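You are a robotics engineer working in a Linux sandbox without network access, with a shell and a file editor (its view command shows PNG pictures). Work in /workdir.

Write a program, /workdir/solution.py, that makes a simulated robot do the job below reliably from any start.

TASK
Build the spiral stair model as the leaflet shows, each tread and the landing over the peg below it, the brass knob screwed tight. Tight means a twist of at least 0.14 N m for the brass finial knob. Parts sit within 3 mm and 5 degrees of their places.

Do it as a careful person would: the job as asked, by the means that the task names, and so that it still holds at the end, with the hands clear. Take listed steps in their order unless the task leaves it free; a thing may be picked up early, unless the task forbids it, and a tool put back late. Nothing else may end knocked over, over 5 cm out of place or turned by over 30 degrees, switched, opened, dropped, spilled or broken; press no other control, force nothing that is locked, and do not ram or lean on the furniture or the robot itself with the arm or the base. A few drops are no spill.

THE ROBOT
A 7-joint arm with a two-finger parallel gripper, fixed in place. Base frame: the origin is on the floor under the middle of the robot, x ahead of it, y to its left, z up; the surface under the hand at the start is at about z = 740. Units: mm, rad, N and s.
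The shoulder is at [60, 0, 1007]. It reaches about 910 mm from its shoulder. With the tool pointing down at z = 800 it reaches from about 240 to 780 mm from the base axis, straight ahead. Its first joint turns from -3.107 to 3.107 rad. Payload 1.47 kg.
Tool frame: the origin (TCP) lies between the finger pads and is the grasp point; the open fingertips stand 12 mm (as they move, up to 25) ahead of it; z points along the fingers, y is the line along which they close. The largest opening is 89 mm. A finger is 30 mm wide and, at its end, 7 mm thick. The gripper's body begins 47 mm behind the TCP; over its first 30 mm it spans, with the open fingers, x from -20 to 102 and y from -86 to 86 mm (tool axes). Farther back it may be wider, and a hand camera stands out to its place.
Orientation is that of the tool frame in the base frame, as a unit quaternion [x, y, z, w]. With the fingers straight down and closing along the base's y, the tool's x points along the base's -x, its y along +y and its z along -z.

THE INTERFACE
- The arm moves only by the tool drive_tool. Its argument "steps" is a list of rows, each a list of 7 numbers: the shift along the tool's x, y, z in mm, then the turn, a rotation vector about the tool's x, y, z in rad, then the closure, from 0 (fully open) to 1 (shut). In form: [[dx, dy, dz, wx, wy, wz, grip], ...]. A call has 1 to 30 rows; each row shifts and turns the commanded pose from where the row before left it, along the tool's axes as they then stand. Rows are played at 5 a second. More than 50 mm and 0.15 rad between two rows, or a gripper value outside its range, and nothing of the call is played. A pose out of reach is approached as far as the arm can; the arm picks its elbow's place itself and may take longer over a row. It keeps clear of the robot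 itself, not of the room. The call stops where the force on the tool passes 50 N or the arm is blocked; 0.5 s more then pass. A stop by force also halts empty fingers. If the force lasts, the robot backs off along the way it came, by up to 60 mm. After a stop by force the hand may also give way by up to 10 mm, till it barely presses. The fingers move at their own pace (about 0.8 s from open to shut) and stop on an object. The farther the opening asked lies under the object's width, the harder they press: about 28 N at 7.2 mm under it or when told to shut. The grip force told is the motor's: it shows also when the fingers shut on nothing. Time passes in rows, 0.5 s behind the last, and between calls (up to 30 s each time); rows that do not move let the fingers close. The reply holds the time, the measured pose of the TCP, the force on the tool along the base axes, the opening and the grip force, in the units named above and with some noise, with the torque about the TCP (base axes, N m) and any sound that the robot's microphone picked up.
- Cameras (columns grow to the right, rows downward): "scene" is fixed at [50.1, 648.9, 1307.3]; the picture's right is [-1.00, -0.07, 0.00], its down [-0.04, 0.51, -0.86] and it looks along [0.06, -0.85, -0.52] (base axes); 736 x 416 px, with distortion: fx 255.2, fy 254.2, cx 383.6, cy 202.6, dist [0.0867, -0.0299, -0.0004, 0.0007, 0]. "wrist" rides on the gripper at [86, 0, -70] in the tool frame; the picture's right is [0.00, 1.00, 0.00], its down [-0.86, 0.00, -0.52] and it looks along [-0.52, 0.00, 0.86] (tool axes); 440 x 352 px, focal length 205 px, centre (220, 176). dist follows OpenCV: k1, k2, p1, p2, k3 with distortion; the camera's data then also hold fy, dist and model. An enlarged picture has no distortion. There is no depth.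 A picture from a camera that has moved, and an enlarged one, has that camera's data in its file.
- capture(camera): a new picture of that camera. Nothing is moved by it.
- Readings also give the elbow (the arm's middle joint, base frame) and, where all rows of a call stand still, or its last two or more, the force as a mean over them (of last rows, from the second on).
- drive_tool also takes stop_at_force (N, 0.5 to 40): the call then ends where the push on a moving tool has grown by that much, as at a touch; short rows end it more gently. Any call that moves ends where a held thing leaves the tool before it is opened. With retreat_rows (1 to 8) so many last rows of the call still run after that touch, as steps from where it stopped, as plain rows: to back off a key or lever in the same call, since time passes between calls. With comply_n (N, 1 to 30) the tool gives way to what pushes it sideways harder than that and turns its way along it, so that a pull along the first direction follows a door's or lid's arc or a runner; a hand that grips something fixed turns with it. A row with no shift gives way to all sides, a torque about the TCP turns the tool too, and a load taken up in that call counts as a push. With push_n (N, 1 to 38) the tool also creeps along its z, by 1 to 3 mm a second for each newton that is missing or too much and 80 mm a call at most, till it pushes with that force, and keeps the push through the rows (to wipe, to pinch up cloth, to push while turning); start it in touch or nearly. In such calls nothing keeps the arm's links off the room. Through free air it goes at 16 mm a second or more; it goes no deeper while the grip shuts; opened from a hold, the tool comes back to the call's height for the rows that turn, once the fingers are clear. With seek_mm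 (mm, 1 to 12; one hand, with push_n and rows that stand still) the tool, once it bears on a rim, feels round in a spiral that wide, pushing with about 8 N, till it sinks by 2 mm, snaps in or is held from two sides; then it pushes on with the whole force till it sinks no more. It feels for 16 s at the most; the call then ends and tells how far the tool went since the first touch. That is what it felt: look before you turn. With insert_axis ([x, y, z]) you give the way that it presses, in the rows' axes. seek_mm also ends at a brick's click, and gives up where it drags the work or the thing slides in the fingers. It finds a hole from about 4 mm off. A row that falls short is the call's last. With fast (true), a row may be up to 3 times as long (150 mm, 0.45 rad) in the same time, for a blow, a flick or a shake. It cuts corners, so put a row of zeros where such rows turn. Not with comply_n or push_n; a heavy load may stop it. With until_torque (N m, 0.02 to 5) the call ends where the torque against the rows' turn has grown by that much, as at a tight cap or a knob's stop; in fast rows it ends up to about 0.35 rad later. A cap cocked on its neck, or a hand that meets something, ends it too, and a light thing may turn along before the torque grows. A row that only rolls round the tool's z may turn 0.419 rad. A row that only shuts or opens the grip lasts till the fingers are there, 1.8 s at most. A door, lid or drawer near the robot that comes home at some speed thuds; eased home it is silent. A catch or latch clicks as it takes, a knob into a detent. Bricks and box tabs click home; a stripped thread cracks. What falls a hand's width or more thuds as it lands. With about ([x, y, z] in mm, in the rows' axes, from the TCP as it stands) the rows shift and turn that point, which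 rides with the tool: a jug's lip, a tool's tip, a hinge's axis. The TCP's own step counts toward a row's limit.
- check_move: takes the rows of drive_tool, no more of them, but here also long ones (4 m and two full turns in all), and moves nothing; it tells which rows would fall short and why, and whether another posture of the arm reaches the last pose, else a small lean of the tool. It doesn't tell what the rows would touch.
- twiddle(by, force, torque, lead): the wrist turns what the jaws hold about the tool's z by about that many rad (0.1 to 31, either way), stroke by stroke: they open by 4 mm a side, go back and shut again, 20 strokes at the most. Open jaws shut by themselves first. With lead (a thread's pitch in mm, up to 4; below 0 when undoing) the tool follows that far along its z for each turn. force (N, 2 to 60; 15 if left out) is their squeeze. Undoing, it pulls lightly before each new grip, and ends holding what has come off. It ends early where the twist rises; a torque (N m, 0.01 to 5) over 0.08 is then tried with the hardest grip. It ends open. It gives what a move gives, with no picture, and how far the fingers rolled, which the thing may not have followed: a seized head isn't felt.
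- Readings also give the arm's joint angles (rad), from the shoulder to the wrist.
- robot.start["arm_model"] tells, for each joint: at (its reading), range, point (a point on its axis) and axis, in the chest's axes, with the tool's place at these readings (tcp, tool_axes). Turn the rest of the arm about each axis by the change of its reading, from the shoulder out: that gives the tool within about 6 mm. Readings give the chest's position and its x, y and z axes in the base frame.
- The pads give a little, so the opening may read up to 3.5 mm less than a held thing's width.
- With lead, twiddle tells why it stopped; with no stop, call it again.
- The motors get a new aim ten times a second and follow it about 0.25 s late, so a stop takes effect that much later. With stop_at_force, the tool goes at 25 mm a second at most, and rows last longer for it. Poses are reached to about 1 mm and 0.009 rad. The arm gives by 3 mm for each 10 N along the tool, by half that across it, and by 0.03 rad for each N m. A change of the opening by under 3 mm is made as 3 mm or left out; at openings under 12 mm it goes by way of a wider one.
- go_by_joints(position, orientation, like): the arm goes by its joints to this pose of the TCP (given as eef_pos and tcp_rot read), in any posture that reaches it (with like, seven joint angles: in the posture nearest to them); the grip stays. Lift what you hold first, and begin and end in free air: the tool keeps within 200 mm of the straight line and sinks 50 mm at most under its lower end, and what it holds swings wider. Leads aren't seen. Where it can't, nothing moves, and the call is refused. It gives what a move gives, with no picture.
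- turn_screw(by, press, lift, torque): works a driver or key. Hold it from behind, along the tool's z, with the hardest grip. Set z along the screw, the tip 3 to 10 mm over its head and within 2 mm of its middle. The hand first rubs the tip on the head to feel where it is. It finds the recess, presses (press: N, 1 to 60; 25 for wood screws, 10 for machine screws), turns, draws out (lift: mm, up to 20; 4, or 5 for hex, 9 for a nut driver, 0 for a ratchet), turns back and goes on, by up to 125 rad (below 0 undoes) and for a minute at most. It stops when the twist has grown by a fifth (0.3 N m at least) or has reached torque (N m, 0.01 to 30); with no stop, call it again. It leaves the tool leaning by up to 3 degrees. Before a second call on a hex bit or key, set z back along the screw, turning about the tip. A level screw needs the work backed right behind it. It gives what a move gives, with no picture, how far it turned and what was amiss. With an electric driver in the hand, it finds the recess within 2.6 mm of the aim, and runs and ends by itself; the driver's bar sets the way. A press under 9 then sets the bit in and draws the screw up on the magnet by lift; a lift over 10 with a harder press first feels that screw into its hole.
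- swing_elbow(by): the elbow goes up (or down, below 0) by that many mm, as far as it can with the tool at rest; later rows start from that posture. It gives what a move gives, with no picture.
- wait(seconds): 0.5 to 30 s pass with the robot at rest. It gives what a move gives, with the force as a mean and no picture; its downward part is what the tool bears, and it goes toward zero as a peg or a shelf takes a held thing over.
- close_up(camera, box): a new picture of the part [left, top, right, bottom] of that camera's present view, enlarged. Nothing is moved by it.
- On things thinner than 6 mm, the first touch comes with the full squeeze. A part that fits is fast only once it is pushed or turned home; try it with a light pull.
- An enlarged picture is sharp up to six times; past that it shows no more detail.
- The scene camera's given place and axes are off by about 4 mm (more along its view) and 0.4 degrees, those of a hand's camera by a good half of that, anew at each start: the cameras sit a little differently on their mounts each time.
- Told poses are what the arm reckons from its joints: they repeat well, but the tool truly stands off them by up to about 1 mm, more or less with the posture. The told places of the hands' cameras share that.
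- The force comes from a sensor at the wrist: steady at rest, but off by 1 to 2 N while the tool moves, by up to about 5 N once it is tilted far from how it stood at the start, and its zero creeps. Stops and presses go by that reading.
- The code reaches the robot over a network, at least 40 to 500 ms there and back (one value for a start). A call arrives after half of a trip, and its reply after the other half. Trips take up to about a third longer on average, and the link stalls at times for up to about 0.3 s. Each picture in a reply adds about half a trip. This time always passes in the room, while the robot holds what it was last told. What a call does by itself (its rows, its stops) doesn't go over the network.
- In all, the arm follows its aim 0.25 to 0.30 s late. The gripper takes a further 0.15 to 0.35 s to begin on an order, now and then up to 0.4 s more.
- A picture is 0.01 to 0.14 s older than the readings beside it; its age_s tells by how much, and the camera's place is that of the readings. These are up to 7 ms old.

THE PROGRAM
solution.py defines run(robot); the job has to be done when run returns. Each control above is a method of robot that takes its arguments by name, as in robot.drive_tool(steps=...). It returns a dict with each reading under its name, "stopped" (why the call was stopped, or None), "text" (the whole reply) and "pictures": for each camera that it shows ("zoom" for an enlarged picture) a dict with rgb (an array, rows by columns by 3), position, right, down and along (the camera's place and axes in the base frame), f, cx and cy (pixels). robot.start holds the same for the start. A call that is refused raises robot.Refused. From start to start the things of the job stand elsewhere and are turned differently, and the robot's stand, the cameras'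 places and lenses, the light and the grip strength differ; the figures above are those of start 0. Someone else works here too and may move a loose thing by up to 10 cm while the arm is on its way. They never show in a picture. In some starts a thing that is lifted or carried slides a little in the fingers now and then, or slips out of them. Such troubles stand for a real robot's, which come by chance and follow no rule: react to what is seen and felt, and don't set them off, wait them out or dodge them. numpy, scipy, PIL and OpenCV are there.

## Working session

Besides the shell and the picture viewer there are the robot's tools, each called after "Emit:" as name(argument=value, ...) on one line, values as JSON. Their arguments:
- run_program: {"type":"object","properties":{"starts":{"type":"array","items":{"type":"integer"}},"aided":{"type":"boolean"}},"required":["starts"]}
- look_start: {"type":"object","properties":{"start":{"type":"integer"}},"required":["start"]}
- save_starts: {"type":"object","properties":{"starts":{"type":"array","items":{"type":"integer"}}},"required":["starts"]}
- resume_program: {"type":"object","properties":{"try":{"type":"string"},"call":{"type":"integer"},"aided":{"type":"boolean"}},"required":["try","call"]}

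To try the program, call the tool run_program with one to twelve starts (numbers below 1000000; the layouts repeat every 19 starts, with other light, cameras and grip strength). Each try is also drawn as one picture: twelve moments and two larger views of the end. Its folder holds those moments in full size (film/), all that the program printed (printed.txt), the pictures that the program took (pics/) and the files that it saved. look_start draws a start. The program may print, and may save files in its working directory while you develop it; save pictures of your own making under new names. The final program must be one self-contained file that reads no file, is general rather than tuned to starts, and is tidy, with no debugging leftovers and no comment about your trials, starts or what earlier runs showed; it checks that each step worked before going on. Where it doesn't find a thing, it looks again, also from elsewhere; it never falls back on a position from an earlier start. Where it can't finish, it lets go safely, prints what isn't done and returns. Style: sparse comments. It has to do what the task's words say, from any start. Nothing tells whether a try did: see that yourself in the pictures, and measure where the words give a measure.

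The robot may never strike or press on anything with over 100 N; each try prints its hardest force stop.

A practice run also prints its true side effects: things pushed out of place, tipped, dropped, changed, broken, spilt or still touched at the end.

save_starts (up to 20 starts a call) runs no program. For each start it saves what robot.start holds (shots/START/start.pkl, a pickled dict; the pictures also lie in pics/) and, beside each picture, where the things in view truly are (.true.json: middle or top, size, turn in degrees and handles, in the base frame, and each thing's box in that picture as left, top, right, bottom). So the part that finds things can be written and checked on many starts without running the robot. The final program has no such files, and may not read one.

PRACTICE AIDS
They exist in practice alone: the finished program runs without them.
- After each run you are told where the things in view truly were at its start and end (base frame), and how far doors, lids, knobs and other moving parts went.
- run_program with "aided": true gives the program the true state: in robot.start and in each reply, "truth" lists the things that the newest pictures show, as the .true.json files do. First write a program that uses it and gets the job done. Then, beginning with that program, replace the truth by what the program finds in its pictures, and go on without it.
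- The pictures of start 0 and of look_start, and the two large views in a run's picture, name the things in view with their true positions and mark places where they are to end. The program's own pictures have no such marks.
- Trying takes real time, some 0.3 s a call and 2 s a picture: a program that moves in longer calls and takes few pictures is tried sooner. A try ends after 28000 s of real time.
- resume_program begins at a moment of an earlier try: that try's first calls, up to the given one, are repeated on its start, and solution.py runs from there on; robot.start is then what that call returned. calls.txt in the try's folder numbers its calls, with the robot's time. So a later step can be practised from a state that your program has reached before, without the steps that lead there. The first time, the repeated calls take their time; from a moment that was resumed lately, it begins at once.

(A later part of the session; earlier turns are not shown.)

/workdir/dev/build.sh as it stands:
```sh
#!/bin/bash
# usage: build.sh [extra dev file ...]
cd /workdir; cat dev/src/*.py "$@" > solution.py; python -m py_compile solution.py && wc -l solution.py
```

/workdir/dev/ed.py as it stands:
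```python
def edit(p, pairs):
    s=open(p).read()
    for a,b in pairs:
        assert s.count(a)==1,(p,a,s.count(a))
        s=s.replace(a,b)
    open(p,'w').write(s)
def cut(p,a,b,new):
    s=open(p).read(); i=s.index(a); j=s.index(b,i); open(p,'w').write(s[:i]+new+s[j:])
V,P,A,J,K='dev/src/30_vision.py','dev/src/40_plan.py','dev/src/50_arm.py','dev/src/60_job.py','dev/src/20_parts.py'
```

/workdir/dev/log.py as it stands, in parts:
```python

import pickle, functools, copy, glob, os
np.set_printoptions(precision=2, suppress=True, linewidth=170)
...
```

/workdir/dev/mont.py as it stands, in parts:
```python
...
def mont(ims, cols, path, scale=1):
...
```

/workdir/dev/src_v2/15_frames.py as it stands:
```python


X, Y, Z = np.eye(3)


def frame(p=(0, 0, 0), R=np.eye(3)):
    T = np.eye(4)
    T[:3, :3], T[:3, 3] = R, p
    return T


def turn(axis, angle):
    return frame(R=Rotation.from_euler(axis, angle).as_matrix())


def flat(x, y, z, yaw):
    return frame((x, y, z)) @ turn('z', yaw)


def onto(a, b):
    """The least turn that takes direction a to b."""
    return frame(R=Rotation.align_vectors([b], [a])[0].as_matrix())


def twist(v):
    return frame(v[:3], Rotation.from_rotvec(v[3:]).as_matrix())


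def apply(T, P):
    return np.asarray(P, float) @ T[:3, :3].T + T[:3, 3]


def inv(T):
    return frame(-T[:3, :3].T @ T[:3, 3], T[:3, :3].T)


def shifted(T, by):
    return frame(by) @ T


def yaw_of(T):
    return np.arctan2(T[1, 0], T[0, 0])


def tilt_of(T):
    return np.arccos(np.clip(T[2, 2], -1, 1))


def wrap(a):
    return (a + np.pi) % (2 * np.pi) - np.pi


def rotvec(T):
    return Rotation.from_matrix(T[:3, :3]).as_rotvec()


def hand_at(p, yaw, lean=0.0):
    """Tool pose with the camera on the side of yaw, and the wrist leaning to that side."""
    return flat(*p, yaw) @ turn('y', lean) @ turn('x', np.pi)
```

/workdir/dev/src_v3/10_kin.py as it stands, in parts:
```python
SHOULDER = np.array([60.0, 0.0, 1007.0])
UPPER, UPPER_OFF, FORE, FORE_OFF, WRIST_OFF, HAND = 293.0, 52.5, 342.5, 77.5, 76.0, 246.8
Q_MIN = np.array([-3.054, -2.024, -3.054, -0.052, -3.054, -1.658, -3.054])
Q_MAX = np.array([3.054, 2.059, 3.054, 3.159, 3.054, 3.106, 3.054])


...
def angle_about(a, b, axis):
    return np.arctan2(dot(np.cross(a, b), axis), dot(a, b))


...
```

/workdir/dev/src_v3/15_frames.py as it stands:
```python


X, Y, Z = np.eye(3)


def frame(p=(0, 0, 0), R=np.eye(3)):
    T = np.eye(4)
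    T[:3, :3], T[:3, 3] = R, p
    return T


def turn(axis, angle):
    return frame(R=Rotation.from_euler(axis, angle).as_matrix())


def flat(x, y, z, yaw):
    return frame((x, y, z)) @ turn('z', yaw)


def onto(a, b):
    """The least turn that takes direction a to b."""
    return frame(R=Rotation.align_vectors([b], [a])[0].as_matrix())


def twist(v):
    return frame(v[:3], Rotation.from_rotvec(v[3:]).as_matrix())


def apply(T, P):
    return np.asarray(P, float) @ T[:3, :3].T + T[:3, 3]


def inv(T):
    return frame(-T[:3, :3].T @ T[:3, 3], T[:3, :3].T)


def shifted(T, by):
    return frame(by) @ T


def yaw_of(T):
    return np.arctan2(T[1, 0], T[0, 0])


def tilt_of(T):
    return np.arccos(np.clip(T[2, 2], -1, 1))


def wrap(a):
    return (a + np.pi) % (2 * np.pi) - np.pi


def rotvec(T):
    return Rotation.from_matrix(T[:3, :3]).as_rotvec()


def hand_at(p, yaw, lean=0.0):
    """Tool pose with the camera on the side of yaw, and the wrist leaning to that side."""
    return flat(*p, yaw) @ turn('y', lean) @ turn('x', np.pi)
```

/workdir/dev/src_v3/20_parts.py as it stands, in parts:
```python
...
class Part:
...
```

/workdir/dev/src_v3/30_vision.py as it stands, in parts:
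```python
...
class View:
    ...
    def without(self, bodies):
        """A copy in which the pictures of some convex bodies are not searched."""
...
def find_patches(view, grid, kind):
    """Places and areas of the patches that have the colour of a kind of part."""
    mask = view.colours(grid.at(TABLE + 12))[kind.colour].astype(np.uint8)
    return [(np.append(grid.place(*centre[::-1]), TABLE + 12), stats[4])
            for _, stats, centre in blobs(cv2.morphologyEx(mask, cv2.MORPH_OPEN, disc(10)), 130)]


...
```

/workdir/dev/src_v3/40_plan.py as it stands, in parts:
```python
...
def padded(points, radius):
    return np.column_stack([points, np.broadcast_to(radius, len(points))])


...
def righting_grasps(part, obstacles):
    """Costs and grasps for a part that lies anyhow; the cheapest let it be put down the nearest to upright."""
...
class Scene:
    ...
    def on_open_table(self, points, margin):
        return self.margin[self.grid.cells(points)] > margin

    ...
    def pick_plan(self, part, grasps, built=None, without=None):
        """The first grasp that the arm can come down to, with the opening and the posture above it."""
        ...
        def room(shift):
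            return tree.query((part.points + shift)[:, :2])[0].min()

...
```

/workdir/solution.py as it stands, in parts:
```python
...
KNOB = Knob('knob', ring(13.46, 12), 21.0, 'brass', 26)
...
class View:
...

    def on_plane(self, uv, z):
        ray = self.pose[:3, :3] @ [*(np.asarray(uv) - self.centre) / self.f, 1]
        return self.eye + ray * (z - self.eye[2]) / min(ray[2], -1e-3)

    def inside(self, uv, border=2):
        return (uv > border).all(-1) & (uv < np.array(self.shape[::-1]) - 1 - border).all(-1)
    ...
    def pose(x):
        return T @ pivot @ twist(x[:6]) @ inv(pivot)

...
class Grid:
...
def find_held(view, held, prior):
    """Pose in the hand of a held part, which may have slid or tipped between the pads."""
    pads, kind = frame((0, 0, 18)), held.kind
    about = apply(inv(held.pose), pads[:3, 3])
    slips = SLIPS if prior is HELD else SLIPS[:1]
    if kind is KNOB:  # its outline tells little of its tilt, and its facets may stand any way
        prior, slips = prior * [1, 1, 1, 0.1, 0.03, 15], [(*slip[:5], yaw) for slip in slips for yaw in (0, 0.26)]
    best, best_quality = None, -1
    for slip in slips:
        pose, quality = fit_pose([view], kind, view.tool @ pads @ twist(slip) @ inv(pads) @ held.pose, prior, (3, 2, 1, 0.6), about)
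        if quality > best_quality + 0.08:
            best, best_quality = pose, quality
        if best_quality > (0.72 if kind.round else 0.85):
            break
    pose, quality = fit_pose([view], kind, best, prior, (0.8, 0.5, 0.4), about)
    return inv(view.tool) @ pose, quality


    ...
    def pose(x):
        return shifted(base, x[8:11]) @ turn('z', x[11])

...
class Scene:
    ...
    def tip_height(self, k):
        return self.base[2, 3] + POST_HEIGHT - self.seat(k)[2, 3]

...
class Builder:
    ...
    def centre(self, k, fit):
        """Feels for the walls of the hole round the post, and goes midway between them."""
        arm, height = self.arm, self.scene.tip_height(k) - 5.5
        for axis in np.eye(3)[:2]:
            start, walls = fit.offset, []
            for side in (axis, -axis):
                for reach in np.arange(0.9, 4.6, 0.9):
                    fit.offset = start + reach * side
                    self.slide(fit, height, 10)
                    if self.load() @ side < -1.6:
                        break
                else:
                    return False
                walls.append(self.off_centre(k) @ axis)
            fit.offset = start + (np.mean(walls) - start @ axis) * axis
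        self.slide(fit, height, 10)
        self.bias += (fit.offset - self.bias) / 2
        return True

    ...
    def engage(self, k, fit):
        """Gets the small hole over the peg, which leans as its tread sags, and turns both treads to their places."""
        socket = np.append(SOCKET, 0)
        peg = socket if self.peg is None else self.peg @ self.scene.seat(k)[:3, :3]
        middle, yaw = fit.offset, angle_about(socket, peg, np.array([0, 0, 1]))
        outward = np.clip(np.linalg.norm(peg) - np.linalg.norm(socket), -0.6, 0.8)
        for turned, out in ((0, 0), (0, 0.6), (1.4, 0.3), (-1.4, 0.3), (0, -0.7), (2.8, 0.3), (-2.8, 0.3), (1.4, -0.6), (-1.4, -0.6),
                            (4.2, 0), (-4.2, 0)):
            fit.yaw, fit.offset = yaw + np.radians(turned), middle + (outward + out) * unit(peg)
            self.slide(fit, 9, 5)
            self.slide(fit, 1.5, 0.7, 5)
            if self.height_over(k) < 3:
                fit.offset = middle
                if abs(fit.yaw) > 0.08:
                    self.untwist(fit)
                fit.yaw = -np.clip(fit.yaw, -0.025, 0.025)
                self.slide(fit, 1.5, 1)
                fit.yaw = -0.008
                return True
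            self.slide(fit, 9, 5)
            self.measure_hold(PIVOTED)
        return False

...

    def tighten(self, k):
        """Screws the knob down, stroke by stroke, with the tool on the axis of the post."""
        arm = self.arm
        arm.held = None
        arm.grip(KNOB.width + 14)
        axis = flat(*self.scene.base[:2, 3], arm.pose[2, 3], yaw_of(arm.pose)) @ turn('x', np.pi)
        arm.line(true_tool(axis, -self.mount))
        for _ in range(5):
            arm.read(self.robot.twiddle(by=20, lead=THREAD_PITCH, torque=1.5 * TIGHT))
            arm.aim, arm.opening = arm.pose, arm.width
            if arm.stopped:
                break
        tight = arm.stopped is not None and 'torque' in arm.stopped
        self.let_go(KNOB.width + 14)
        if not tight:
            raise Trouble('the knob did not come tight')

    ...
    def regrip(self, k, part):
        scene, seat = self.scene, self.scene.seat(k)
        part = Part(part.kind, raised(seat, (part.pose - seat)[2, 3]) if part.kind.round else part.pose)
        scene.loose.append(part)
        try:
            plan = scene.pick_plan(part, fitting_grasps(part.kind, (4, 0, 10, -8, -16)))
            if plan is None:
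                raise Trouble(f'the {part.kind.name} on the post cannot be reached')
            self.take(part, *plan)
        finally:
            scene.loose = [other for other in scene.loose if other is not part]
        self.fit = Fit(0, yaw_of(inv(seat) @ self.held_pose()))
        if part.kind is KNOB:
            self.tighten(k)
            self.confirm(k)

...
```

```bash
cd /workdir; python - <<'E'
import sys; sys.path.insert(0,'dev')
from ed import *
edit('dev/src/10_kin.py',[("""Q_MIN = np.array([-3.054, -2.024, -3.054, -0.052, -3.054, -1.658, -3.054])
Q_MAX = np.array([3.054, 2.059, 3.054, 3.159, 3.054, 3.106, 3.054])
""",""),("SHOULDER = np.array","# ---- Geometry and the arm's kinematics\n\nSHOULDER = np.array")])
edit('dev/src/15_frames.py',[('''def wrap(a):
    return (a + np.pi) % (2 * np.pi) - np.pi


''','')])
edit(V,[('''    def on_plane(self, uv, z):
        ray = self.pose[:3, :3] @ [*(np.asarray(uv) - self.centre) / self.f, 1]
        return self.eye + ray * (z - self.eye[2]) / min(ray[2], -1e-3)

''','')])
edit(J,[("        arm, height = self.arm, self.scene.tip_height(k) - 5.5\n","        height = self.scene.tip_height(k) - 5.5\n"),
("    def tighten(self, k):","    def tighten(self):"),
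("""        if kind is KNOB:
            self.tighten(k)""","""        if kind is KNOB:
            self.tighten()"""),
("""        if part.kind is KNOB:
            self.tighten(k)""","""        if part.kind is KNOB:
            self.tighten()"""),
("angle_about(socket, peg, np.array([0, 0, 1]))","angle_about(socket, peg, Z)")])
E
sed -i '1a def wrap(a): return (a + np.pi) % (2 * np.pi) - np.pi' dev/lib.py; sed -i 's/^import pickle, functools, copy, glob, os/&\ndef wrap(a): return (a + np.pi) % (2 * np.pi) - np.pi/' dev/log.py
bash dev/build.sh; python dev/unused.py; awk 'length>140 {print NR": "$0}' solution.py; sed -n 10,20p solution.py
```

```text
1931 solution.py
closings {'up'}
stances {'closing'}
long lines [(674, 142), (678, 156), (932, 142), (1196, 142), (1199, 145), (1221, 141), (1252, 143), (1434, 144)]
blank runs []
674:         p, R, best = np.where(better, moved, p), Rotation.from_quat(np.where(better, turned.as_quat(), R.as_quat())), np.maximum(scores, best)
678:         if len(poses) < 24 and all(np.linalg.norm(apply(other, kind.middle) - p[k]) > 15 or np.linalg.norm((other - T)[:3, axes]) > 0.5 for other in poses):
932:     poses += [shifted(T, chance.uniform((-160, -160, 0), (120, 160, rises[-1] + 60))) @ twist([0, 0, 0, *chance.normal(0, (0.15, 0.15, 0.5))])
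1196:             options = [(abs(np.linalg.norm((spot - part.middle)[:2]) - 110) + 60 * abs(yaw) + 10 * max(wanted - free, 0), *spot, facing + yaw)
1199:                 grasps = [G for then, G in righting_grasps(Part(kind, rest), padded(Part(kind, rest).points, 2)) if then < cost // 100 * 100][:6]
1221:             return max(radius - (680 if part.upright else 540), 0) + 4 * max(24 - room(shift), 0) + 0.8 * shade + 0.1 * np.linalg.norm(shift)
1252:             shifts = [shift for shift in shifts[:48:4] if self.pick_plan(part.shifted(shift), grasps, without=part)][:6] + shifts[::3] * urgent
1434:         patches = [patch for view in views for patch in find_patches(view.without(known), scene.grid, kind) if scene.on_open_table(patch[0], 4)]
from scipy.spatial.transform import Rotation


class Trouble(Exception):
    """A step did not work out."""


# ---- Geometry and the arm's kinematics

SHOULDER = np.array([60.0, 0.0, 1007.0])
UPPER, UPPER_OFF, FORE, FORE_OFF, WRIST_OFF, HAND = 293.0, 52.5, 342.5, 77.5, 76.0, 246.8
```

```bash
cd /workdir; python - <<'E'
import sys; sys.path.insert(0,'dev')
from ed import *
edit(V,[("""        p, R, best = np.where(better, moved, p), Rotation.from_quat(np.where(better, turned.as_quat(), R.as_quat())), np.maximum(scores, best)
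""","""        p, best = np.where(better, moved, p), np.maximum(scores, best)
        R = Rotation.from_quat(np.where(better, turned.as_quat(), R.as_quat()))
"""),
("""        if len(poses) < 24 and all(np.linalg.norm(apply(other, kind.middle) - p[k]) > 15 or np.linalg.norm((other - T)[:3, axes]) > 0.5 for other in poses):
""","""        if len(poses) < 24 and all(np.linalg.norm(apply(other, kind.middle) - p[k]) > 15
                                   or np.linalg.norm((other - T)[:3, axes]) > 0.5 for other in poses):
""")])
edit(P,[("""    poses += [shifted(T, chance.uniform((-160, -160, 0), (120, 160, rises[-1] + 60))) @ twist([0, 0, 0, *chance.normal(0, (0.15, 0.15, 0.5))])
              for _ in range(count)]
""","""    poses += [shifted(T, chance.uniform((-160, -160, 0), (120, 160, rises[-1] + 60)))
              @ twist([0, 0, 0, *chance.normal(0, (0.15, 0.15, 0.5))]) for _ in range(count)]
"""),
("""            options = [(abs(np.linalg.norm((spot - part.middle)[:2]) - 110) + 60 * abs(yaw) + 10 * max(wanted - free, 0), *spot, facing + yaw)
""","""            options = [(abs(np.linalg.norm((spot - part.middle)[:2]) - 110) + 60 * abs(yaw) + 10 * max(wanted - free, 0),
                        *spot, facing + yaw)
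"""),
("""                grasps = [G for then, G in righting_grasps(Part(kind, rest), padded(Part(kind, rest).points, 2)) if then < cost // 100 * 100][:6]
""","""                resting = Part(kind, rest)
                grasps = [G for then, G in righting_grasps(resting, padded(resting.points, 2)) if then < cost // 100 * 100][:6]
"""),
("""            return max(radius - (680 if part.upright else 540), 0) + 4 * max(24 - room(shift), 0) + 0.8 * shade + 0.1 * np.linalg.norm(shift)
""","""            too_far = max(radius - (680 if part.upright else 540), 0)
            return too_far + 4 * max(24 - room(shift), 0) + 0.8 * shade + 0.1 * np.linalg.norm(shift)
"""),
("""            shifts = [shift for shift in shifts[:48:4] if self.pick_plan(part.shifted(shift), grasps, without=part)][:6] + shifts[::3] * urgent
""","""            helpful = [shift for shift in shifts[:48:4] if self.pick_plan(part.shifted(shift), grasps, without=part)]
            shifts = helpful[:6] + shifts[::3] * urgent
""")])
edit(J,[("""        patches = [patch for view in views for patch in find_patches(view.without(known), scene.grid, kind) if scene.on_open_table(patch[0], 4)]
        places = [place for place, _ in sorted(patches, key=lambda patch: -patch[1])]
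""","""        patches = [patch for view in views for patch in find_patches(view.without(known), scene.grid, kind)]
        places = [place for place, _ in sorted(patches, key=lambda patch: -patch[1]) if scene.on_open_table(place, 4)]
""")])
E
bash dev/build.sh; python dev/unused.py; cp -r dev/src dev/src_v4
```

```text
1937 solution.py
closings {'up'}
stances {'closing'}
long lines []
blank runs []
```

Emit:
run_program(starts=[100,101,102,103,104,105])

```text
start 100: the program ran to its end; ended at 1195 s after 644 calls; force stops 0; side effects: none; picture: runs/049_start100/film.png
truly, at the start (base frame, mm): stair tread middle [621.0, 360.0, 751.0], turned -8.0 degrees; stair tread middle [553.0, -219.0, 751.0], turned -48.0 degrees; stair tread middle [384.0, 114.0, 751.0], turned 9.0 degrees; stair tread middle [413.0, -7.0, 751.0], turned 82.0 degrees; stair tread middle [758.0, 338.0, 751.0], turned 114.0 degrees; stair tread middle [517.0, -299.0, 751.0], turned 178.0 degrees; stair tread middle [504.0, 435.0, 751.0], turned -2.0 degrees; stair tread middle [740.0, -172.0, 751.0], turned 144.0 degrees; stair tread middle [401.0, 361.0, 751.0], turned -24.0 degrees; stair tread middle [728.0, 156.0, 751.0], turned -103.0 degrees; stair tread middle [636.0, 203.0, 751.0], turned -50.0 degrees; stair tread middle [740.0, -19.0, 751.0], turned 59.0 degrees; stair landing middle [578.0, -83.0, 747.0], turned -108.0 degrees; newel sleeve middle [739.0, 469.0, 754.0], turned 1.0 degrees; brass finial knob middle [474.0, 116.0, 750.0], turned 74.0 degrees
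truly, at the end (base frame, mm): stair tread middle [575.0, 113.0, 839.0], turned 155.0 degrees; stair tread middle [583.0, 75.0, 884.0], turned -132.0 degrees; stair tread middle [572.0, 100.0, 854.0], turned 179.0 degrees; stair tread middle [583.0, 125.0, 824.0], turned 131.0 degrees; stair tread middle [622.0, 128.0, 780.0], turned 59.0 degrees; stair tread middle [622.0, 71.0, 929.0], turned -60.0 degrees; stair tread middle [609.0, 67.0, 914.0], turned -84.0 degrees; stair tread middle [575.0, 86.0, 869.0], turned -156.0 degrees; stair tread middle [595.0, 69.0, 899.0], turned -108.0 degrees; stair tread middle [632.0, 119.0, 765.0], turned 35.0 degrees; stair tread middle [595.0, 131.0, 809.0], turned 107.0 degrees; stair tread middle [609.0, 133.0, 795.0], turned 83.0 degrees; stair landing middle [639.0, 90.0, 941.0], turned -37.0 degrees; newel sleeve middle [605.0, 100.0, 963.0], turned 53.0 degrees; brass finial knob middle [605.0, 100.0, 988.0], turned 99.0 degrees
Setback: the fingers did not close on the knob.
The stair is built and its knob is tight.

start 101: the program ran to its end; ended at 1082 s after 604 calls; force stops 0; side effects: none; picture: runs/049_start101/film.png
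truly, at the start (base frame, mm): stair tread middle [462.0, 56.0, 751.0], turned 105.0 degrees; stair tread middle [541.0, -231.0, 751.0], turned -166.0 degrees; stair tread middle [413.0, 257.0, 751.0], turned 179.0 degrees; stair tread middle [667.0, -259.0, 751.0], turned 165.0 degrees; stair tread middle [561.0, 333.0, 751.0], turned 121.0 degrees; stair tread middle [772.0, -374.0, 751.0], turned 160.0 degrees; stair tread middle [703.0, 53.0, 751.0], turned 165.0 degrees; stair tread middle [446.0, -77.0, 751.0], turned 49.0 degrees; stair tread middle [747.0, -108.0, 751.0], turned 125.0 degrees; stair tread middle [617.0, -353.0, 751.0], turned -102.0 degrees; stair tread middle [524.0, 212.0, 751.0], turned 114.0 degrees; stair tread middle [419.0, -381.0, 751.0], turned 119.0 degrees; stair landing middle [850.0, -185.0, 747.0], turned -110.0 degrees; newel sleeve middle [749.0, 304.0, 754.0], turned 143.0 degrees; brass finial knob middle [682.0, 397.0, 750.0], turned 81.0 degrees
truly, at the end (base frame, mm): stair tread middle [595.0, -19.0, 810.0], turned 108.0 degrees; stair tread middle [583.0, -26.0, 824.0], turned 132.0 degrees; stair tread middle [583.0, -75.0, 884.0], turned -131.0 degrees; stair tread middle [575.0, -37.0, 839.0], turned 156.0 degrees; stair tread middle [622.0, -78.0, 929.0], turned -59.0 degrees; stair tread middle [595.0, -81.0, 899.0], turned -107.0 degrees; stair tread middle [631.0, -31.0, 765.0], turned 35.0 degrees; stair tread middle [609.0, -17.0, 795.0], turned 84.0 degrees; stair tread middle [622.0, -21.0, 780.0], turned 60.0 degrees; stair tread middle [575.0, -64.0, 869.0], turned -156.0 degrees; stair tread middle [572.0, -51.0, 854.0], turned -180.0 degrees; stair tread middle [609.0, -83.0, 914.0], turned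 -83.0 degrees; stair landing middle [640.0, -59.0, 941.0], turned -36.0 degrees; newel sleeve middle [605.0, -50.0, 963.0], turned -140.0 degrees; brass finial knob middle [605.0, -50.0, 988.0], turned -179.0 degrees
The stair is built and its knob is tight.

start 102: the program ran to its end; ended at 1225 s after 653 calls; force stops 0; side effects: none; picture: runs/049_start102/film.png
truly, at the start (base frame, mm): stair tread middle [732.0, 284.0, 751.0], turned -164.0 degrees; stair tread middle [482.0, 34.0, 751.0], turned -168.0 degrees; stair tread middle [504.0, 191.0, 751.0], turned 135.0 degrees; stair tread middle [549.0, -366.0, 751.0], turned 109.0 degrees; stair tread middle [569.0, 335.0, 751.0], turned 0.0 degrees; stair tread middle [573.0, -155.0, 751.0], turned -177.0 degrees; stair tread middle [617.0, 185.0, 751.0], turned -22.0 degrees; stair tread middle [354.0, -240.0, 751.0], turned -162.0 degrees; stair tread middle [402.0, 291.0, 751.0], turned 74.0 degrees; stair tread middle [758.0, -83.0, 751.0], turned 13.0 degrees; stair tread middle [756.0, 121.0, 751.0], turned 67.0 degrees; stair tread middle [413.0, -63.0, 751.0], turned -80.0 degrees; stair landing middle [869.0, -173.0, 747.0], turned 170.0 degrees; newel sleeve middle [664.0, 113.0, 754.0], turned -141.0 degrees; brass finial knob middle [661.0, 400.0, 750.0], turned 56.0 degrees
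truly, at the end (base frame, mm): stair tread middle [575.0, -14.0, 869.0], turned -156.0 degrees; stair tread middle [632.0, 19.0, 765.0], turned 35.0 degrees; stair tread middle [583.0, 24.0, 824.0], turned 132.0 degrees; stair tread middle [622.0, -29.0, 929.0], turned -59.0 degrees; stair tread middle [583.0, -25.0, 884.0], turned -132.0 degrees; stair tread middle [622.0, 28.0, 780.0], turned 59.0 degrees; stair tread middle [609.0, 32.0, 795.0], turned 84.0 degrees; stair tread middle [595.0, -32.0, 899.0], turned -108.0 degrees; stair tread middle [609.0, -33.0, 914.0], turned -83.0 degrees; stair tread middle [572.0, 0.0, 854.0], turned 180.0 degrees; stair tread middle [575.0, 13.0, 839.0], turned 156.0 degrees; stair tread middle [595.0, 31.0, 810.0], turned 108.0 degrees; stair landing middle [639.0, -9.0, 941.0], turned -36.0 degrees; newel sleeve middle [605.0, -1.0, 963.0], turned -124.0 degrees; brass finial knob middle [605.0, 0.0, 988.0], turned 157.0 degrees
Setback: the tread slipped out of the fingers.
Setback: the tread slipped out of the fingers.
The stair is built and its knob is tight.

start 103: the program ran to its end; ended at 1245 s after 633 calls; force stops 0; side effects: none; picture: runs/049_start103/film.png
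truly, at the start (base frame, mm): stair tread middle [578.0, 68.0, 751.0], turned 79.0 degrees; stair tread middle [686.0, -456.0, 751.0], turned -98.0 degrees; stair tread middle [542.0, 256.0, 751.0], turned -143.0 degrees; stair tread middle [336.0, -308.0, 751.0], turned 30.0 degrees; stair tread middle [675.0, 194.0, 751.0], turned -73.0 degrees; stair tread middle [584.0, -224.0, 751.0], turned -76.0 degrees; stair tread middle [496.0, 147.0, 751.0], turned -110.0 degrees; stair tread middle [837.0, -112.0, 751.0], turned 57.0 degrees; stair tread middle [702.0, 92.0, 751.0], turned 32.0 degrees; stair tread middle [742.0, -2.0, 751.0], turned 176.0 degrees; stair tread middle [791.0, 306.0, 751.0], turned -53.0 degrees; stair tread middle [477.0, -236.0, 751.0], turned 111.0 degrees; stair landing middle [680.0, -205.0, 747.0], turned -56.0 degrees; newel sleeve middle [787.0, 178.0, 754.0], turned -21.0 degrees; brass finial knob middle [512.0, -144.0, 750.0], turned -48.0 degrees
truly, at the end (base frame, mm): stair tread middle [632.0, -31.0, 765.0], turned 35.0 degrees; stair tread middle [595.0, -82.0, 899.0], turned -107.0 degrees; stair tread middle [583.0, -75.0, 884.0], turned -132.0 degrees; stair tread middle [622.0, -79.0, 929.0], turned -59.0 degrees; stair tread middle [575.0, -64.0, 869.0], turned -156.0 degrees; stair tread middle [584.0, -25.0, 824.0], turned 131.0 degrees; stair tread middle [575.0, -37.0, 839.0], turned 156.0 degrees; stair tread middle [622.0, -21.0, 780.0], turned 59.0 degrees; stair tread middle [596.0, -19.0, 810.0], turned 107.0 degrees; stair tread middle [609.0, -17.0, 795.0], turned 82.0 degrees; stair tread middle [609.0, -83.0, 914.0], turned -83.0 degrees; stair tread middle [572.0, -50.0, 854.0], turned 180.0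 degrees; stair landing middle [639.0, -60.0, 941.0], turned -37.0 degrees; newel sleeve middle [605.0, -50.0, 963.0], turned 40.0 degrees; brass finial knob middle [605.0, -50.0, 988.0], turned 3.0 degrees
The stair is built and its knob is tight.

start 104: the program ran to its end; ended at 1143 s after 630 calls; force stops 0; side effects: none; picture: runs/049_start104/film.png
truly, at the start (base frame, mm): stair tread middle [454.0, 35.0, 751.0], turned -148.0 degrees; stair tread middle [444.0, 183.0, 751.0], turned 111.0 degrees; stair tread middle [382.0, 336.0, 751.0], turned 61.0 degrees; stair tread middle [374.0, -49.0, 751.0], turned 86.0 degrees; stair tread middle [562.0, 240.0, 751.0], turned 84.0 degrees; stair tread middle [670.0, -93.0, 751.0], turned -178.0 degrees; stair tread middle [536.0, 354.0, 751.0], turned 48.0 degrees; stair tread middle [823.0, -96.0, 751.0], turned 142.0 degrees; stair tread middle [737.0, 283.0, 751.0], turned 154.0 degrees; stair tread middle [780.0, 58.0, 751.0], turned 90.0 degrees; stair tread middle [676.0, 181.0, 751.0], turned 104.0 degrees; stair tread middle [487.0, -157.0, 751.0], turned -84.0 degrees; stair landing middle [686.0, 25.0, 747.0], turned -141.0 degrees; newel sleeve middle [745.0, 139.0, 754.0], turned 90.0 degrees; brass finial knob middle [684.0, 401.0, 750.0], turned 60.0 degrees
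truly, at the end (base frame, mm): stair tread middle [609.0, 133.0, 795.0], turned 83.0 degrees; stair tread middle [595.0, 131.0, 810.0], turned 108.0 degrees; stair tread middle [622.0, 72.0, 929.0], turned -59.0 degrees; stair tread middle [583.0, 75.0, 884.0], turned -130.0 degrees; stair tread middle [622.0, 129.0, 780.0], turned 59.0 degrees; stair tread middle [575.0, 113.0, 839.0], turned 156.0 degrees; stair tread middle [575.0, 86.0, 869.0], turned -155.0 degrees; stair tread middle [610.0, 67.0, 914.0], turned -82.0 degrees; stair tread middle [572.0, 99.0, 854.0], turned -179.0 degrees; stair tread middle [583.0, 124.0, 824.0], turned 132.0 degrees; stair tread middle [632.0, 119.0, 765.0], turned 35.0 degrees; stair tread middle [596.0, 68.0, 899.0], turned -107.0 degrees; stair landing middle [640.0, 91.0, 941.0], turned -36.0 degrees; newel sleeve middle [605.0, 100.0, 963.0], turned 152.0 degrees; brass finial knob middle [605.0, 100.0, 988.0], turned 151.0 degrees
Setback: the tread slipped out of the fingers.
The stair is built and its knob is tight.

start 105: the program ran to its end; ended at 1362 s after 632 calls; force stops 0; side effects: none; picture: runs/049_start105/film.png
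truly, at the start (base frame, mm): stair tread middle [418.0, 67.0, 751.0], turned 150.0 degrees; stair tread middle [412.0, -200.0, 751.0], turned 10.0 degrees; stair tread middle [504.0, 350.0, 751.0], turned -13.0 degrees; stair tread middle [618.0, -81.0, 751.0], turned 85.0 degrees; stair tread middle [766.0, 346.0, 751.0], turned 89.0 degrees; stair tread middle [429.0, -39.0, 751.0], turned 165.0 degrees; stair tread middle [517.0, 245.0, 751.0], turned -61.0 degrees; stair tread middle [727.0, 201.0, 751.0], turned 80.0 degrees; stair tread middle [630.0, 294.0, 751.0], turned -161.0 degrees; stair tread middle [625.0, -199.0, 751.0], turned -120.0 degrees; stair tread middle [683.0, 475.0, 751.0], turned 130.0 degrees; stair tread middle [745.0, -59.0, 751.0], turned 156.0 degrees; stair landing middle [549.0, -70.0, 747.0], turned 91.0 degrees; newel sleeve middle [697.0, 72.0, 754.0], turned -36.0 degrees; brass finial knob middle [581.0, 545.0, 750.0], turned 103.0 degrees
truly, at the end (base frame, mm): stair tread middle [595.0, 131.0, 810.0], turned 108.0 degrees; stair tread middle [622.0, 71.0, 929.0], turned -59.0 degrees; stair tread middle [583.0, 75.0, 884.0], turned -130.0 degrees; stair tread middle [609.0, 133.0, 795.0], turned 84.0 degrees; stair tread middle [575.0, 86.0, 869.0], turned -155.0 degrees; stair tread middle [622.0, 128.0, 780.0], turned 59.0 degrees; stair tread middle [583.0, 124.0, 824.0], turned 132.0 degrees; stair tread middle [575.0, 113.0, 839.0], turned 156.0 degrees; stair tread middle [595.0, 68.0, 899.0], turned -107.0 degrees; stair tread middle [610.0, 67.0, 914.0], turned -83.0 degrees; stair tread middle [572.0, 99.0, 854.0], turned -180.0 degrees; stair landing middle [640.0, 91.0, 941.0], turned -36.0 degrees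; newel sleeve middle [605.0, 100.0, 963.0], turned 31.0 degrees; brass finial knob middle [605.0, 100.0, 988.0], turned -178.0 degrees
The stair is built and its knob is tight.
```

View /workdir/runs/049_start100/film.png

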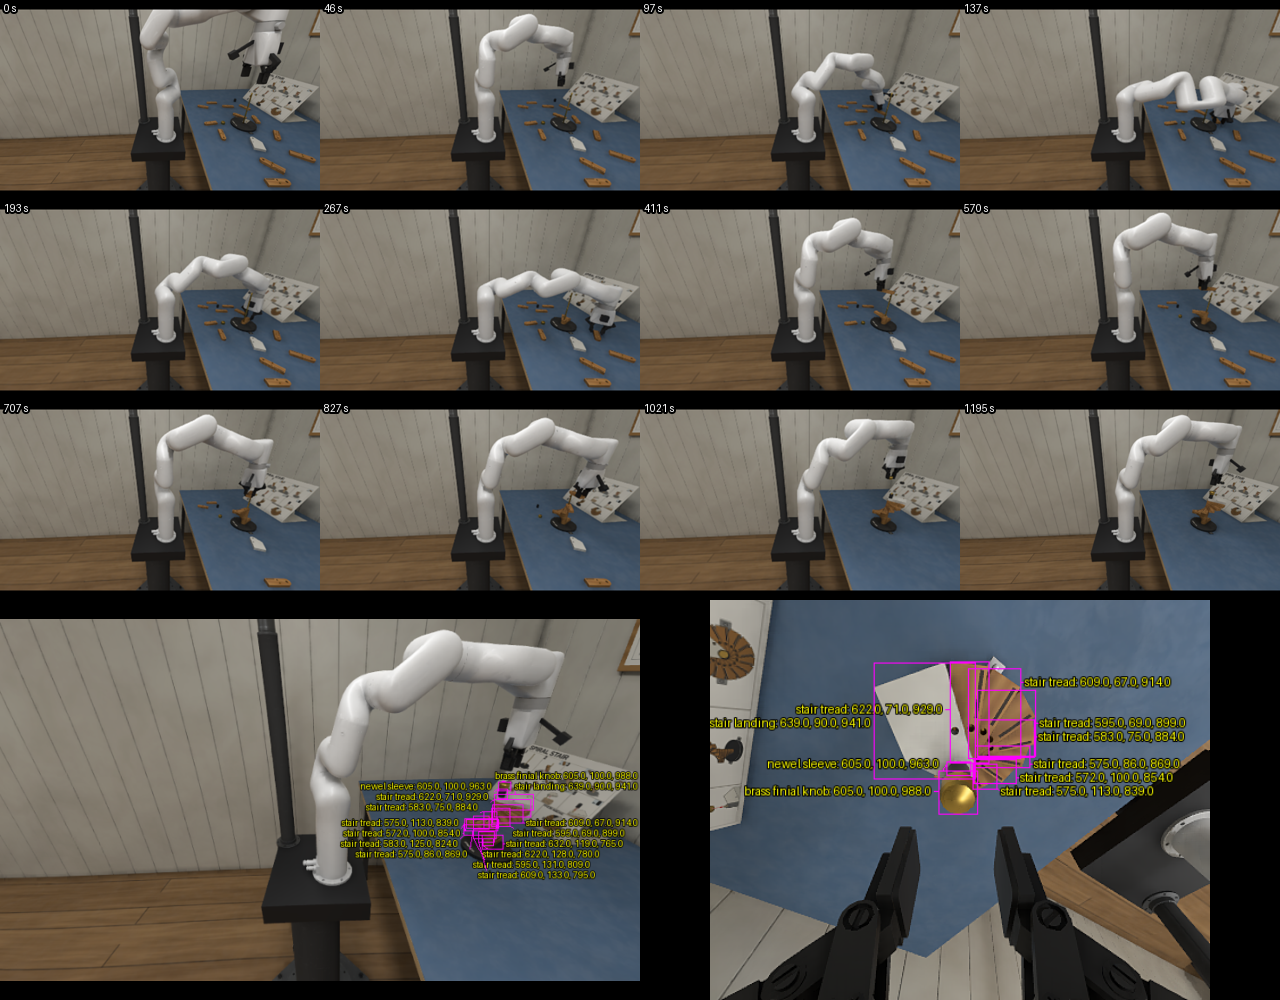

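```bash
cd /workdir; cat runs/049_start100/printed.txt; tail -50 runs/049_start100/calls.txt | cut -c1-140 | head -60; ls runs/049_start100/pics | tail -12
```

```text
Setback: the fingers did not close on the knob.
The stair is built and its knob is tight.
595 970.2 s close_up
596 973.8 s go_by_joints
597 975.0 s go_by_joints
598 975.1 s close_up
599 976.4 s drive_tool
600 977.6 s wait
601 980.9 s drive_tool
602 981.8 s drive_tool
603 983.5 s drive_tool
604 985.3 s drive_tool
605 986.2 s drive_tool
606 987.2 s drive_tool
607 988.1 s drive_tool
608 989.0 s drive_tool
609 989.9 s drive_tool
610 990.9 s drive_tool
611 994.4 s drive_tool
612 995.9 s drive_tool
613 997.1 s wait
614 1001.5 s drive_tool
615 1002.8 s drive_tool
616 1004.7 s drive_tool
617 1004.9 s close_up
618 1006.4 s drive_tool
619 1008.8 s go_by_joints
620 1011.0 s go_by_joints
621 1011.3 s capture
622 1014.8 s drive_tool
623 1016.4 s drive_tool
624 1017.9 s drive_tool
625 1018.0 s close_up
626 1020.6 s go_by_joints
627 1021.8 s go_by_joints
628 1022.0 s close_up
629 1023.2 s drive_tool
630 1024.2 s drive_tool
631 1025.3 s wait
632 1028.2 s drive_tool
633 1033.4 s drive_tool
634 1034.9 s drive_tool
635 1036.1 s wait
636 1037.4 s drive_tool
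637 1038.7 s drive_tool
638 1039.7 s drive_tool
639 1103.9 s twiddle
640 1167.1 s twiddle
641 1192.1 s twiddle
642 1193.0 s drive_tool
643 1195.0 s drive_tool
644 1195.1 s close_up
654_zoom.json
654_zoom.png
673_zoom.json
673_zoom.png
677_wrist.json
677_wrist.png
681_zoom.json
681_zoom.png
685_zoom.json
685_zoom.png
703_zoom.json
703_zoom.png
```

```bash
cd /workdir; sed -n 28,75p runs/049_start100/calls.txt | tr '\n' ';'; ls runs/049_start100/pics/*.png | sed -n 17,40p | xargs -n1 basename | tr '\n' ' '; cat dev/mont.py
```

```text
28 32.9 s close_up;29 33.2 s close_up;30 46.2 s drive_tool;31 51.5 s go_by_joints;32 51.7 s capture;33 55.6 s drive_tool;34 57.2 s drive_tool;35 58.7 s drive_tool;36 62.6 s go_by_joints;37 62.7 s capture;38 67.0 s drive_tool;39 70.0 s drive_tool;40 71.4 s drive_tool;41 73.1 s drive_tool;42 79.0 s drive_tool;43 81.9 s go_by_joints;44 82.0 s capture;45 84.4 s drive_tool;46 87.7 s drive_tool;47 90.3 s drive_tool;48 91.2 s drive_tool;49 96.6 s drive_tool;50 98.3 s drive_tool;51 99.8 s drive_tool;52 100.0 s capture;53 103.8 s drive_tool;54 105.9 s go_by_joints;55 106.0 s capture;56 109.9 s drive_tool;57 111.4 s drive_tool;58 112.9 s drive_tool;59 115.7 s go_by_joints;60 115.8 s capture;61 119.2 s drive_tool;62 122.2 s drive_tool;63 123.6 s drive_tool;64 125.5 s drive_tool;65 128.3 s drive_tool;66 129.7 s go_by_joints;67 132.6 s go_by_joints;68 132.7 s capture;69 136.7 s drive_tool;70 138.2 s drive_tool;71 140.7 s drive_tool;72 140.8 s close_up;73 142.8 s go_by_joints;74 147.7 s go_by_joints;75 149.1 s go_by_joints;029_zoom.png 030_zoom.png 033_zoom.png 034_zoom.png 039_wrist.png 046_wrist.png 055_wrist.png 066_wrist.png 070_wrist.png 077_wrist.png 087_wrist.png 092_zoom.png 097_zoom.png 115_zoom.png 133_zoom.png 137_wrist.png 141_zoom.png 144_zoom.png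 173_zoom.png 177_wrist.png 182_zoom.png 185_zoom.png 213_zoom.png 216_wrist.png import cv2, numpy as np
def mont(ims, cols, path, scale=1):
    ims = [i['rgb'] if isinstance(i, dict) else i for i in ims]
    h = max(i.shape[0] for i in ims); w = max(i.shape[1] for i in ims)
    out = []
    for i in ims:
        if i.ndim == 2: i = np.dstack([i] * 3)
        c = np.zeros((h, w, 3), np.uint8); c[:i.shape[0], :i.shape[1]] = i; out.append(c)
    while len(out) % cols: out.append(out[0] * 0)
    m = np.vstack([np.hstack(out[i:i + cols]) for i in range(0, len(out), cols)])
    if scale != 1: m = cv2.resize(m, None, fx=scale, fy=scale, interpolation=cv2.INTER_AREA if scale < 1 else cv2.INTER_CUBIC)
    cv2.imwrite(path, m[:, :, ::-1])
def proj(pic, P):
    d = np.asarray(P, float) - pic['position']; z = d @ pic['along']
    return np.stack([pic['cx'] + pic['f'] * (d @ pic['right']) / z, pic['cy'] + pic['f'] * (d @ pic['down']) / z], -1)
def rect(pic, o, ex, ey, xr, yr, s, grid=10):
    xs = np.arange(xr[0], xr[1], 1 / s); ys = np.arange(yr[1], yr[0], -1 / s)
    X, Y = np.meshgrid(xs, ys)
    uv = proj(pic, np.array(o) + X[..., None] * np.array(ex) + Y[..., None] * np.array(ey)).astype(np.float32) - 0.5
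    im = cv2.remap(pic['rgb'], uv[..., 0], uv[..., 1], cv2.INTER_CUBIC)
    if grid:
        ov = im.copy()
        for x in range(int(np.ceil(xr[0] / grid)) * grid, int(xr[1]), grid):
            u = int(round((x - xr[0]) * s)); cv2.line(ov, (u, 0), (u, im.shape[0]), (0, 255, 0), 1); cv2.putText(im, str(x), (u + 1, 10), 0, 0.35, (255, 255, 0)); cv2.putText(ov, str(x), (u + 1, 10), 0, 0.35, (255, 255, 0))
        for y in range(int(np.ceil(yr[0] / grid)) * grid, int(yr[1]), grid):
            v = int(round((yr[1] - y) * s)); cv2.line(ov, (0, v), (im.shape[1], v), (0, 255, 0), 1); cv2.putText(im, str(y), (1, v - 1), 0, 0.35, (255, 255, 0)); cv2.putText(ov, str(y), (1, v - 1), 0, 0.35, (255, 255, 0))
        im = cv2.addWeighted(im, 0.75, ov, 0.25, 0)
    return im
def dirs(deg):
    a = np.radians(deg); return np.array([np.cos(a), np.sin(a), 0]), np.array([-np.sin(a), np.cos(a), 0])
```

```bash
cd /workdir; python - <<'E'
import sys; sys.path.insert(0,'dev')
from mont import *
ims=[cv2.imread(f'runs/049_start100/pics/{n}_wrist.png')[:,:,::-1] for n in ('039','046','055','066','070','077')]
mont(ims,3,'pics/m.png')
E
```

```text
(no output)
```

View /workdir/pics/m.png

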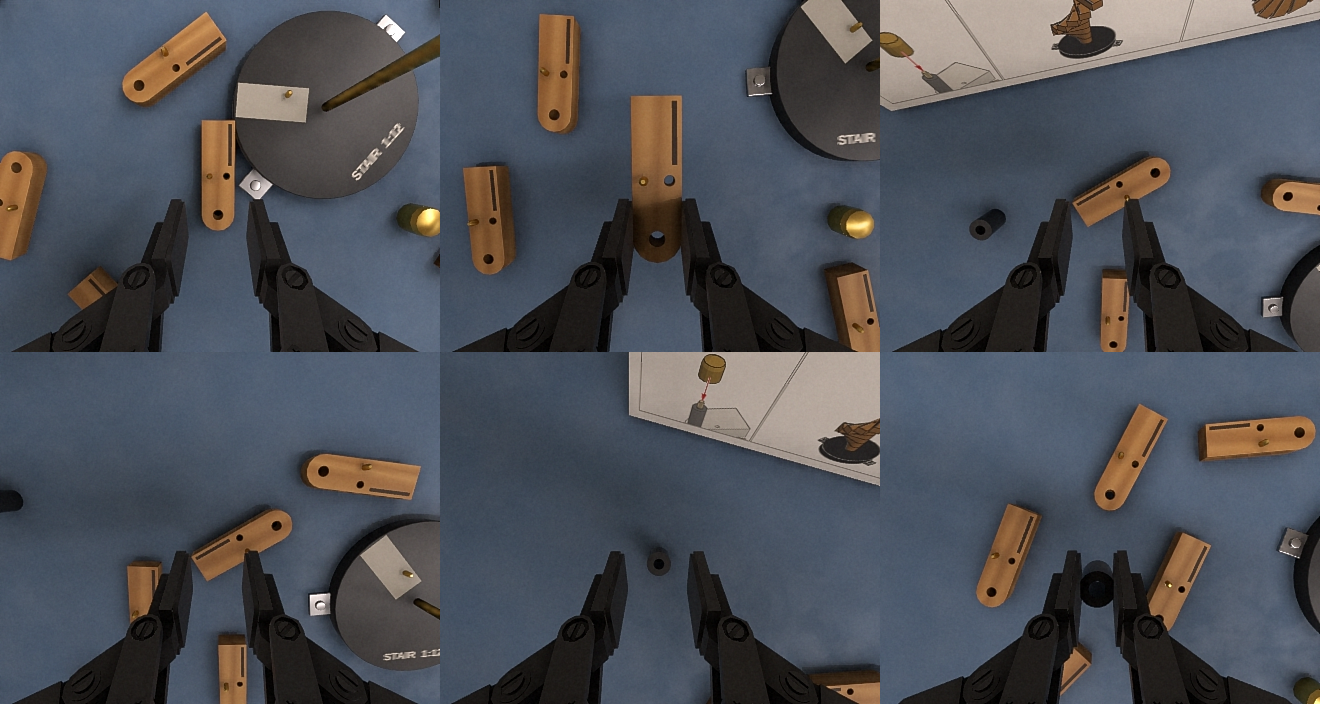

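```bash
cd /workdir; awk '$1+0>0{printf "%s", ($4=="drive_tool"?"d":$4=="go_by_joints"?"g":$4=="capture"?" ["$1"]C":$4=="close_up"?"Z":$4=="wait"?"w":"T")}' runs/049_start100/calls.txt; echo; ls runs/049_start100/pics/*wrist.png | xargs -n1 basename | tr '\n' ' '
```

```text
g [2]Cg [4]Cg [6]Cg [8]CgZZgZZgZZgZZgZZgZZgZZdg [32]Cdddg [37]Cdddddg [44]Cddddddd [52]Cdg [55]Cdddg [60]Cdddddgg [68]CdddZgggZdwdddddddddddddZdddwdwdwddddddZdg [110]CdddZggZdwdddddddddddwdwdwddddddZdgg [146]CdddZggZdwdddddddddddwdwdwddddddZdg [181]CdddZggZdwddddddddddddddZdddwdwdwddddddZdggg [225]CdddZggZdwddddddddddddwdwdwddddddZdgg [262]CddddgdZgZgZgZ [276]Cdg [279]Cdddg [284]Cdddddg [291]CdddZggZZgZdwdddddddddddddwdwddddddZdg [329]CdddZggZZgZdwdddddddddddZdddwdwddddddZdgg [370]CdddZggZdwdddddddddddddZdddwdwddddddZdg [409]CdddZggZdwddddddddddddddwdwddddddZdgg [446]CdddZggZZgZdwdddddddddddddZdddwddddddZdggg [488]CdddZggZdwdddddddddddddwddddddZdg [521]CdddZggZdwddddddddddddwddddddZdgg [554]CdddZggZdwddddddddddddZdddwddddddZdgg [591]CdddZggZdwddddddddddddwdddZdgg [621]CdddZggZddwdddwdddTTTddZ
000_wrist.png 002_wrist.png 005_wrist.png 007_wrist.png 009_wrist.png 039_wrist.png 046_wrist.png 055_wrist.png 066_wrist.png 070_wrist.png 077_wrist.png 087_wrist.png 137_wrist.png 177_wrist.png 216_wrist.png 263_wrist.png 303_wrist.png 318_wrist.png 321_wrist.png 326_wrist.png 334_wrist.png 374_wrist.png 417_wrist.png 458_wrist.png 497_wrist.png 540_wrist.png 574_wrist.png 608_wrist.png 646_wrist.png 677_wrist.png 
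```

```bash
cd /workdir; ls runs/049_start100/pics/3[0-2]*.png | xargs -n1 basename | tr '\n' ' '; python - <<'E'
import sys,glob; sys.path.insert(0,'dev')
from mont import *
fs=sorted(glob.glob('runs/049_start100/pics/3[0-2]*.png'))[:9]
mont([cv2.imread(f)[:,:,::-1] for f in fs],3,'pics/m.png',0.8)
E
```

```text
303_wrist.png 311_zoom.png 313_zoom.png 315_zoom.png 317_zoom.png 318_wrist.png 321_wrist.png 326_wrist.png 
```

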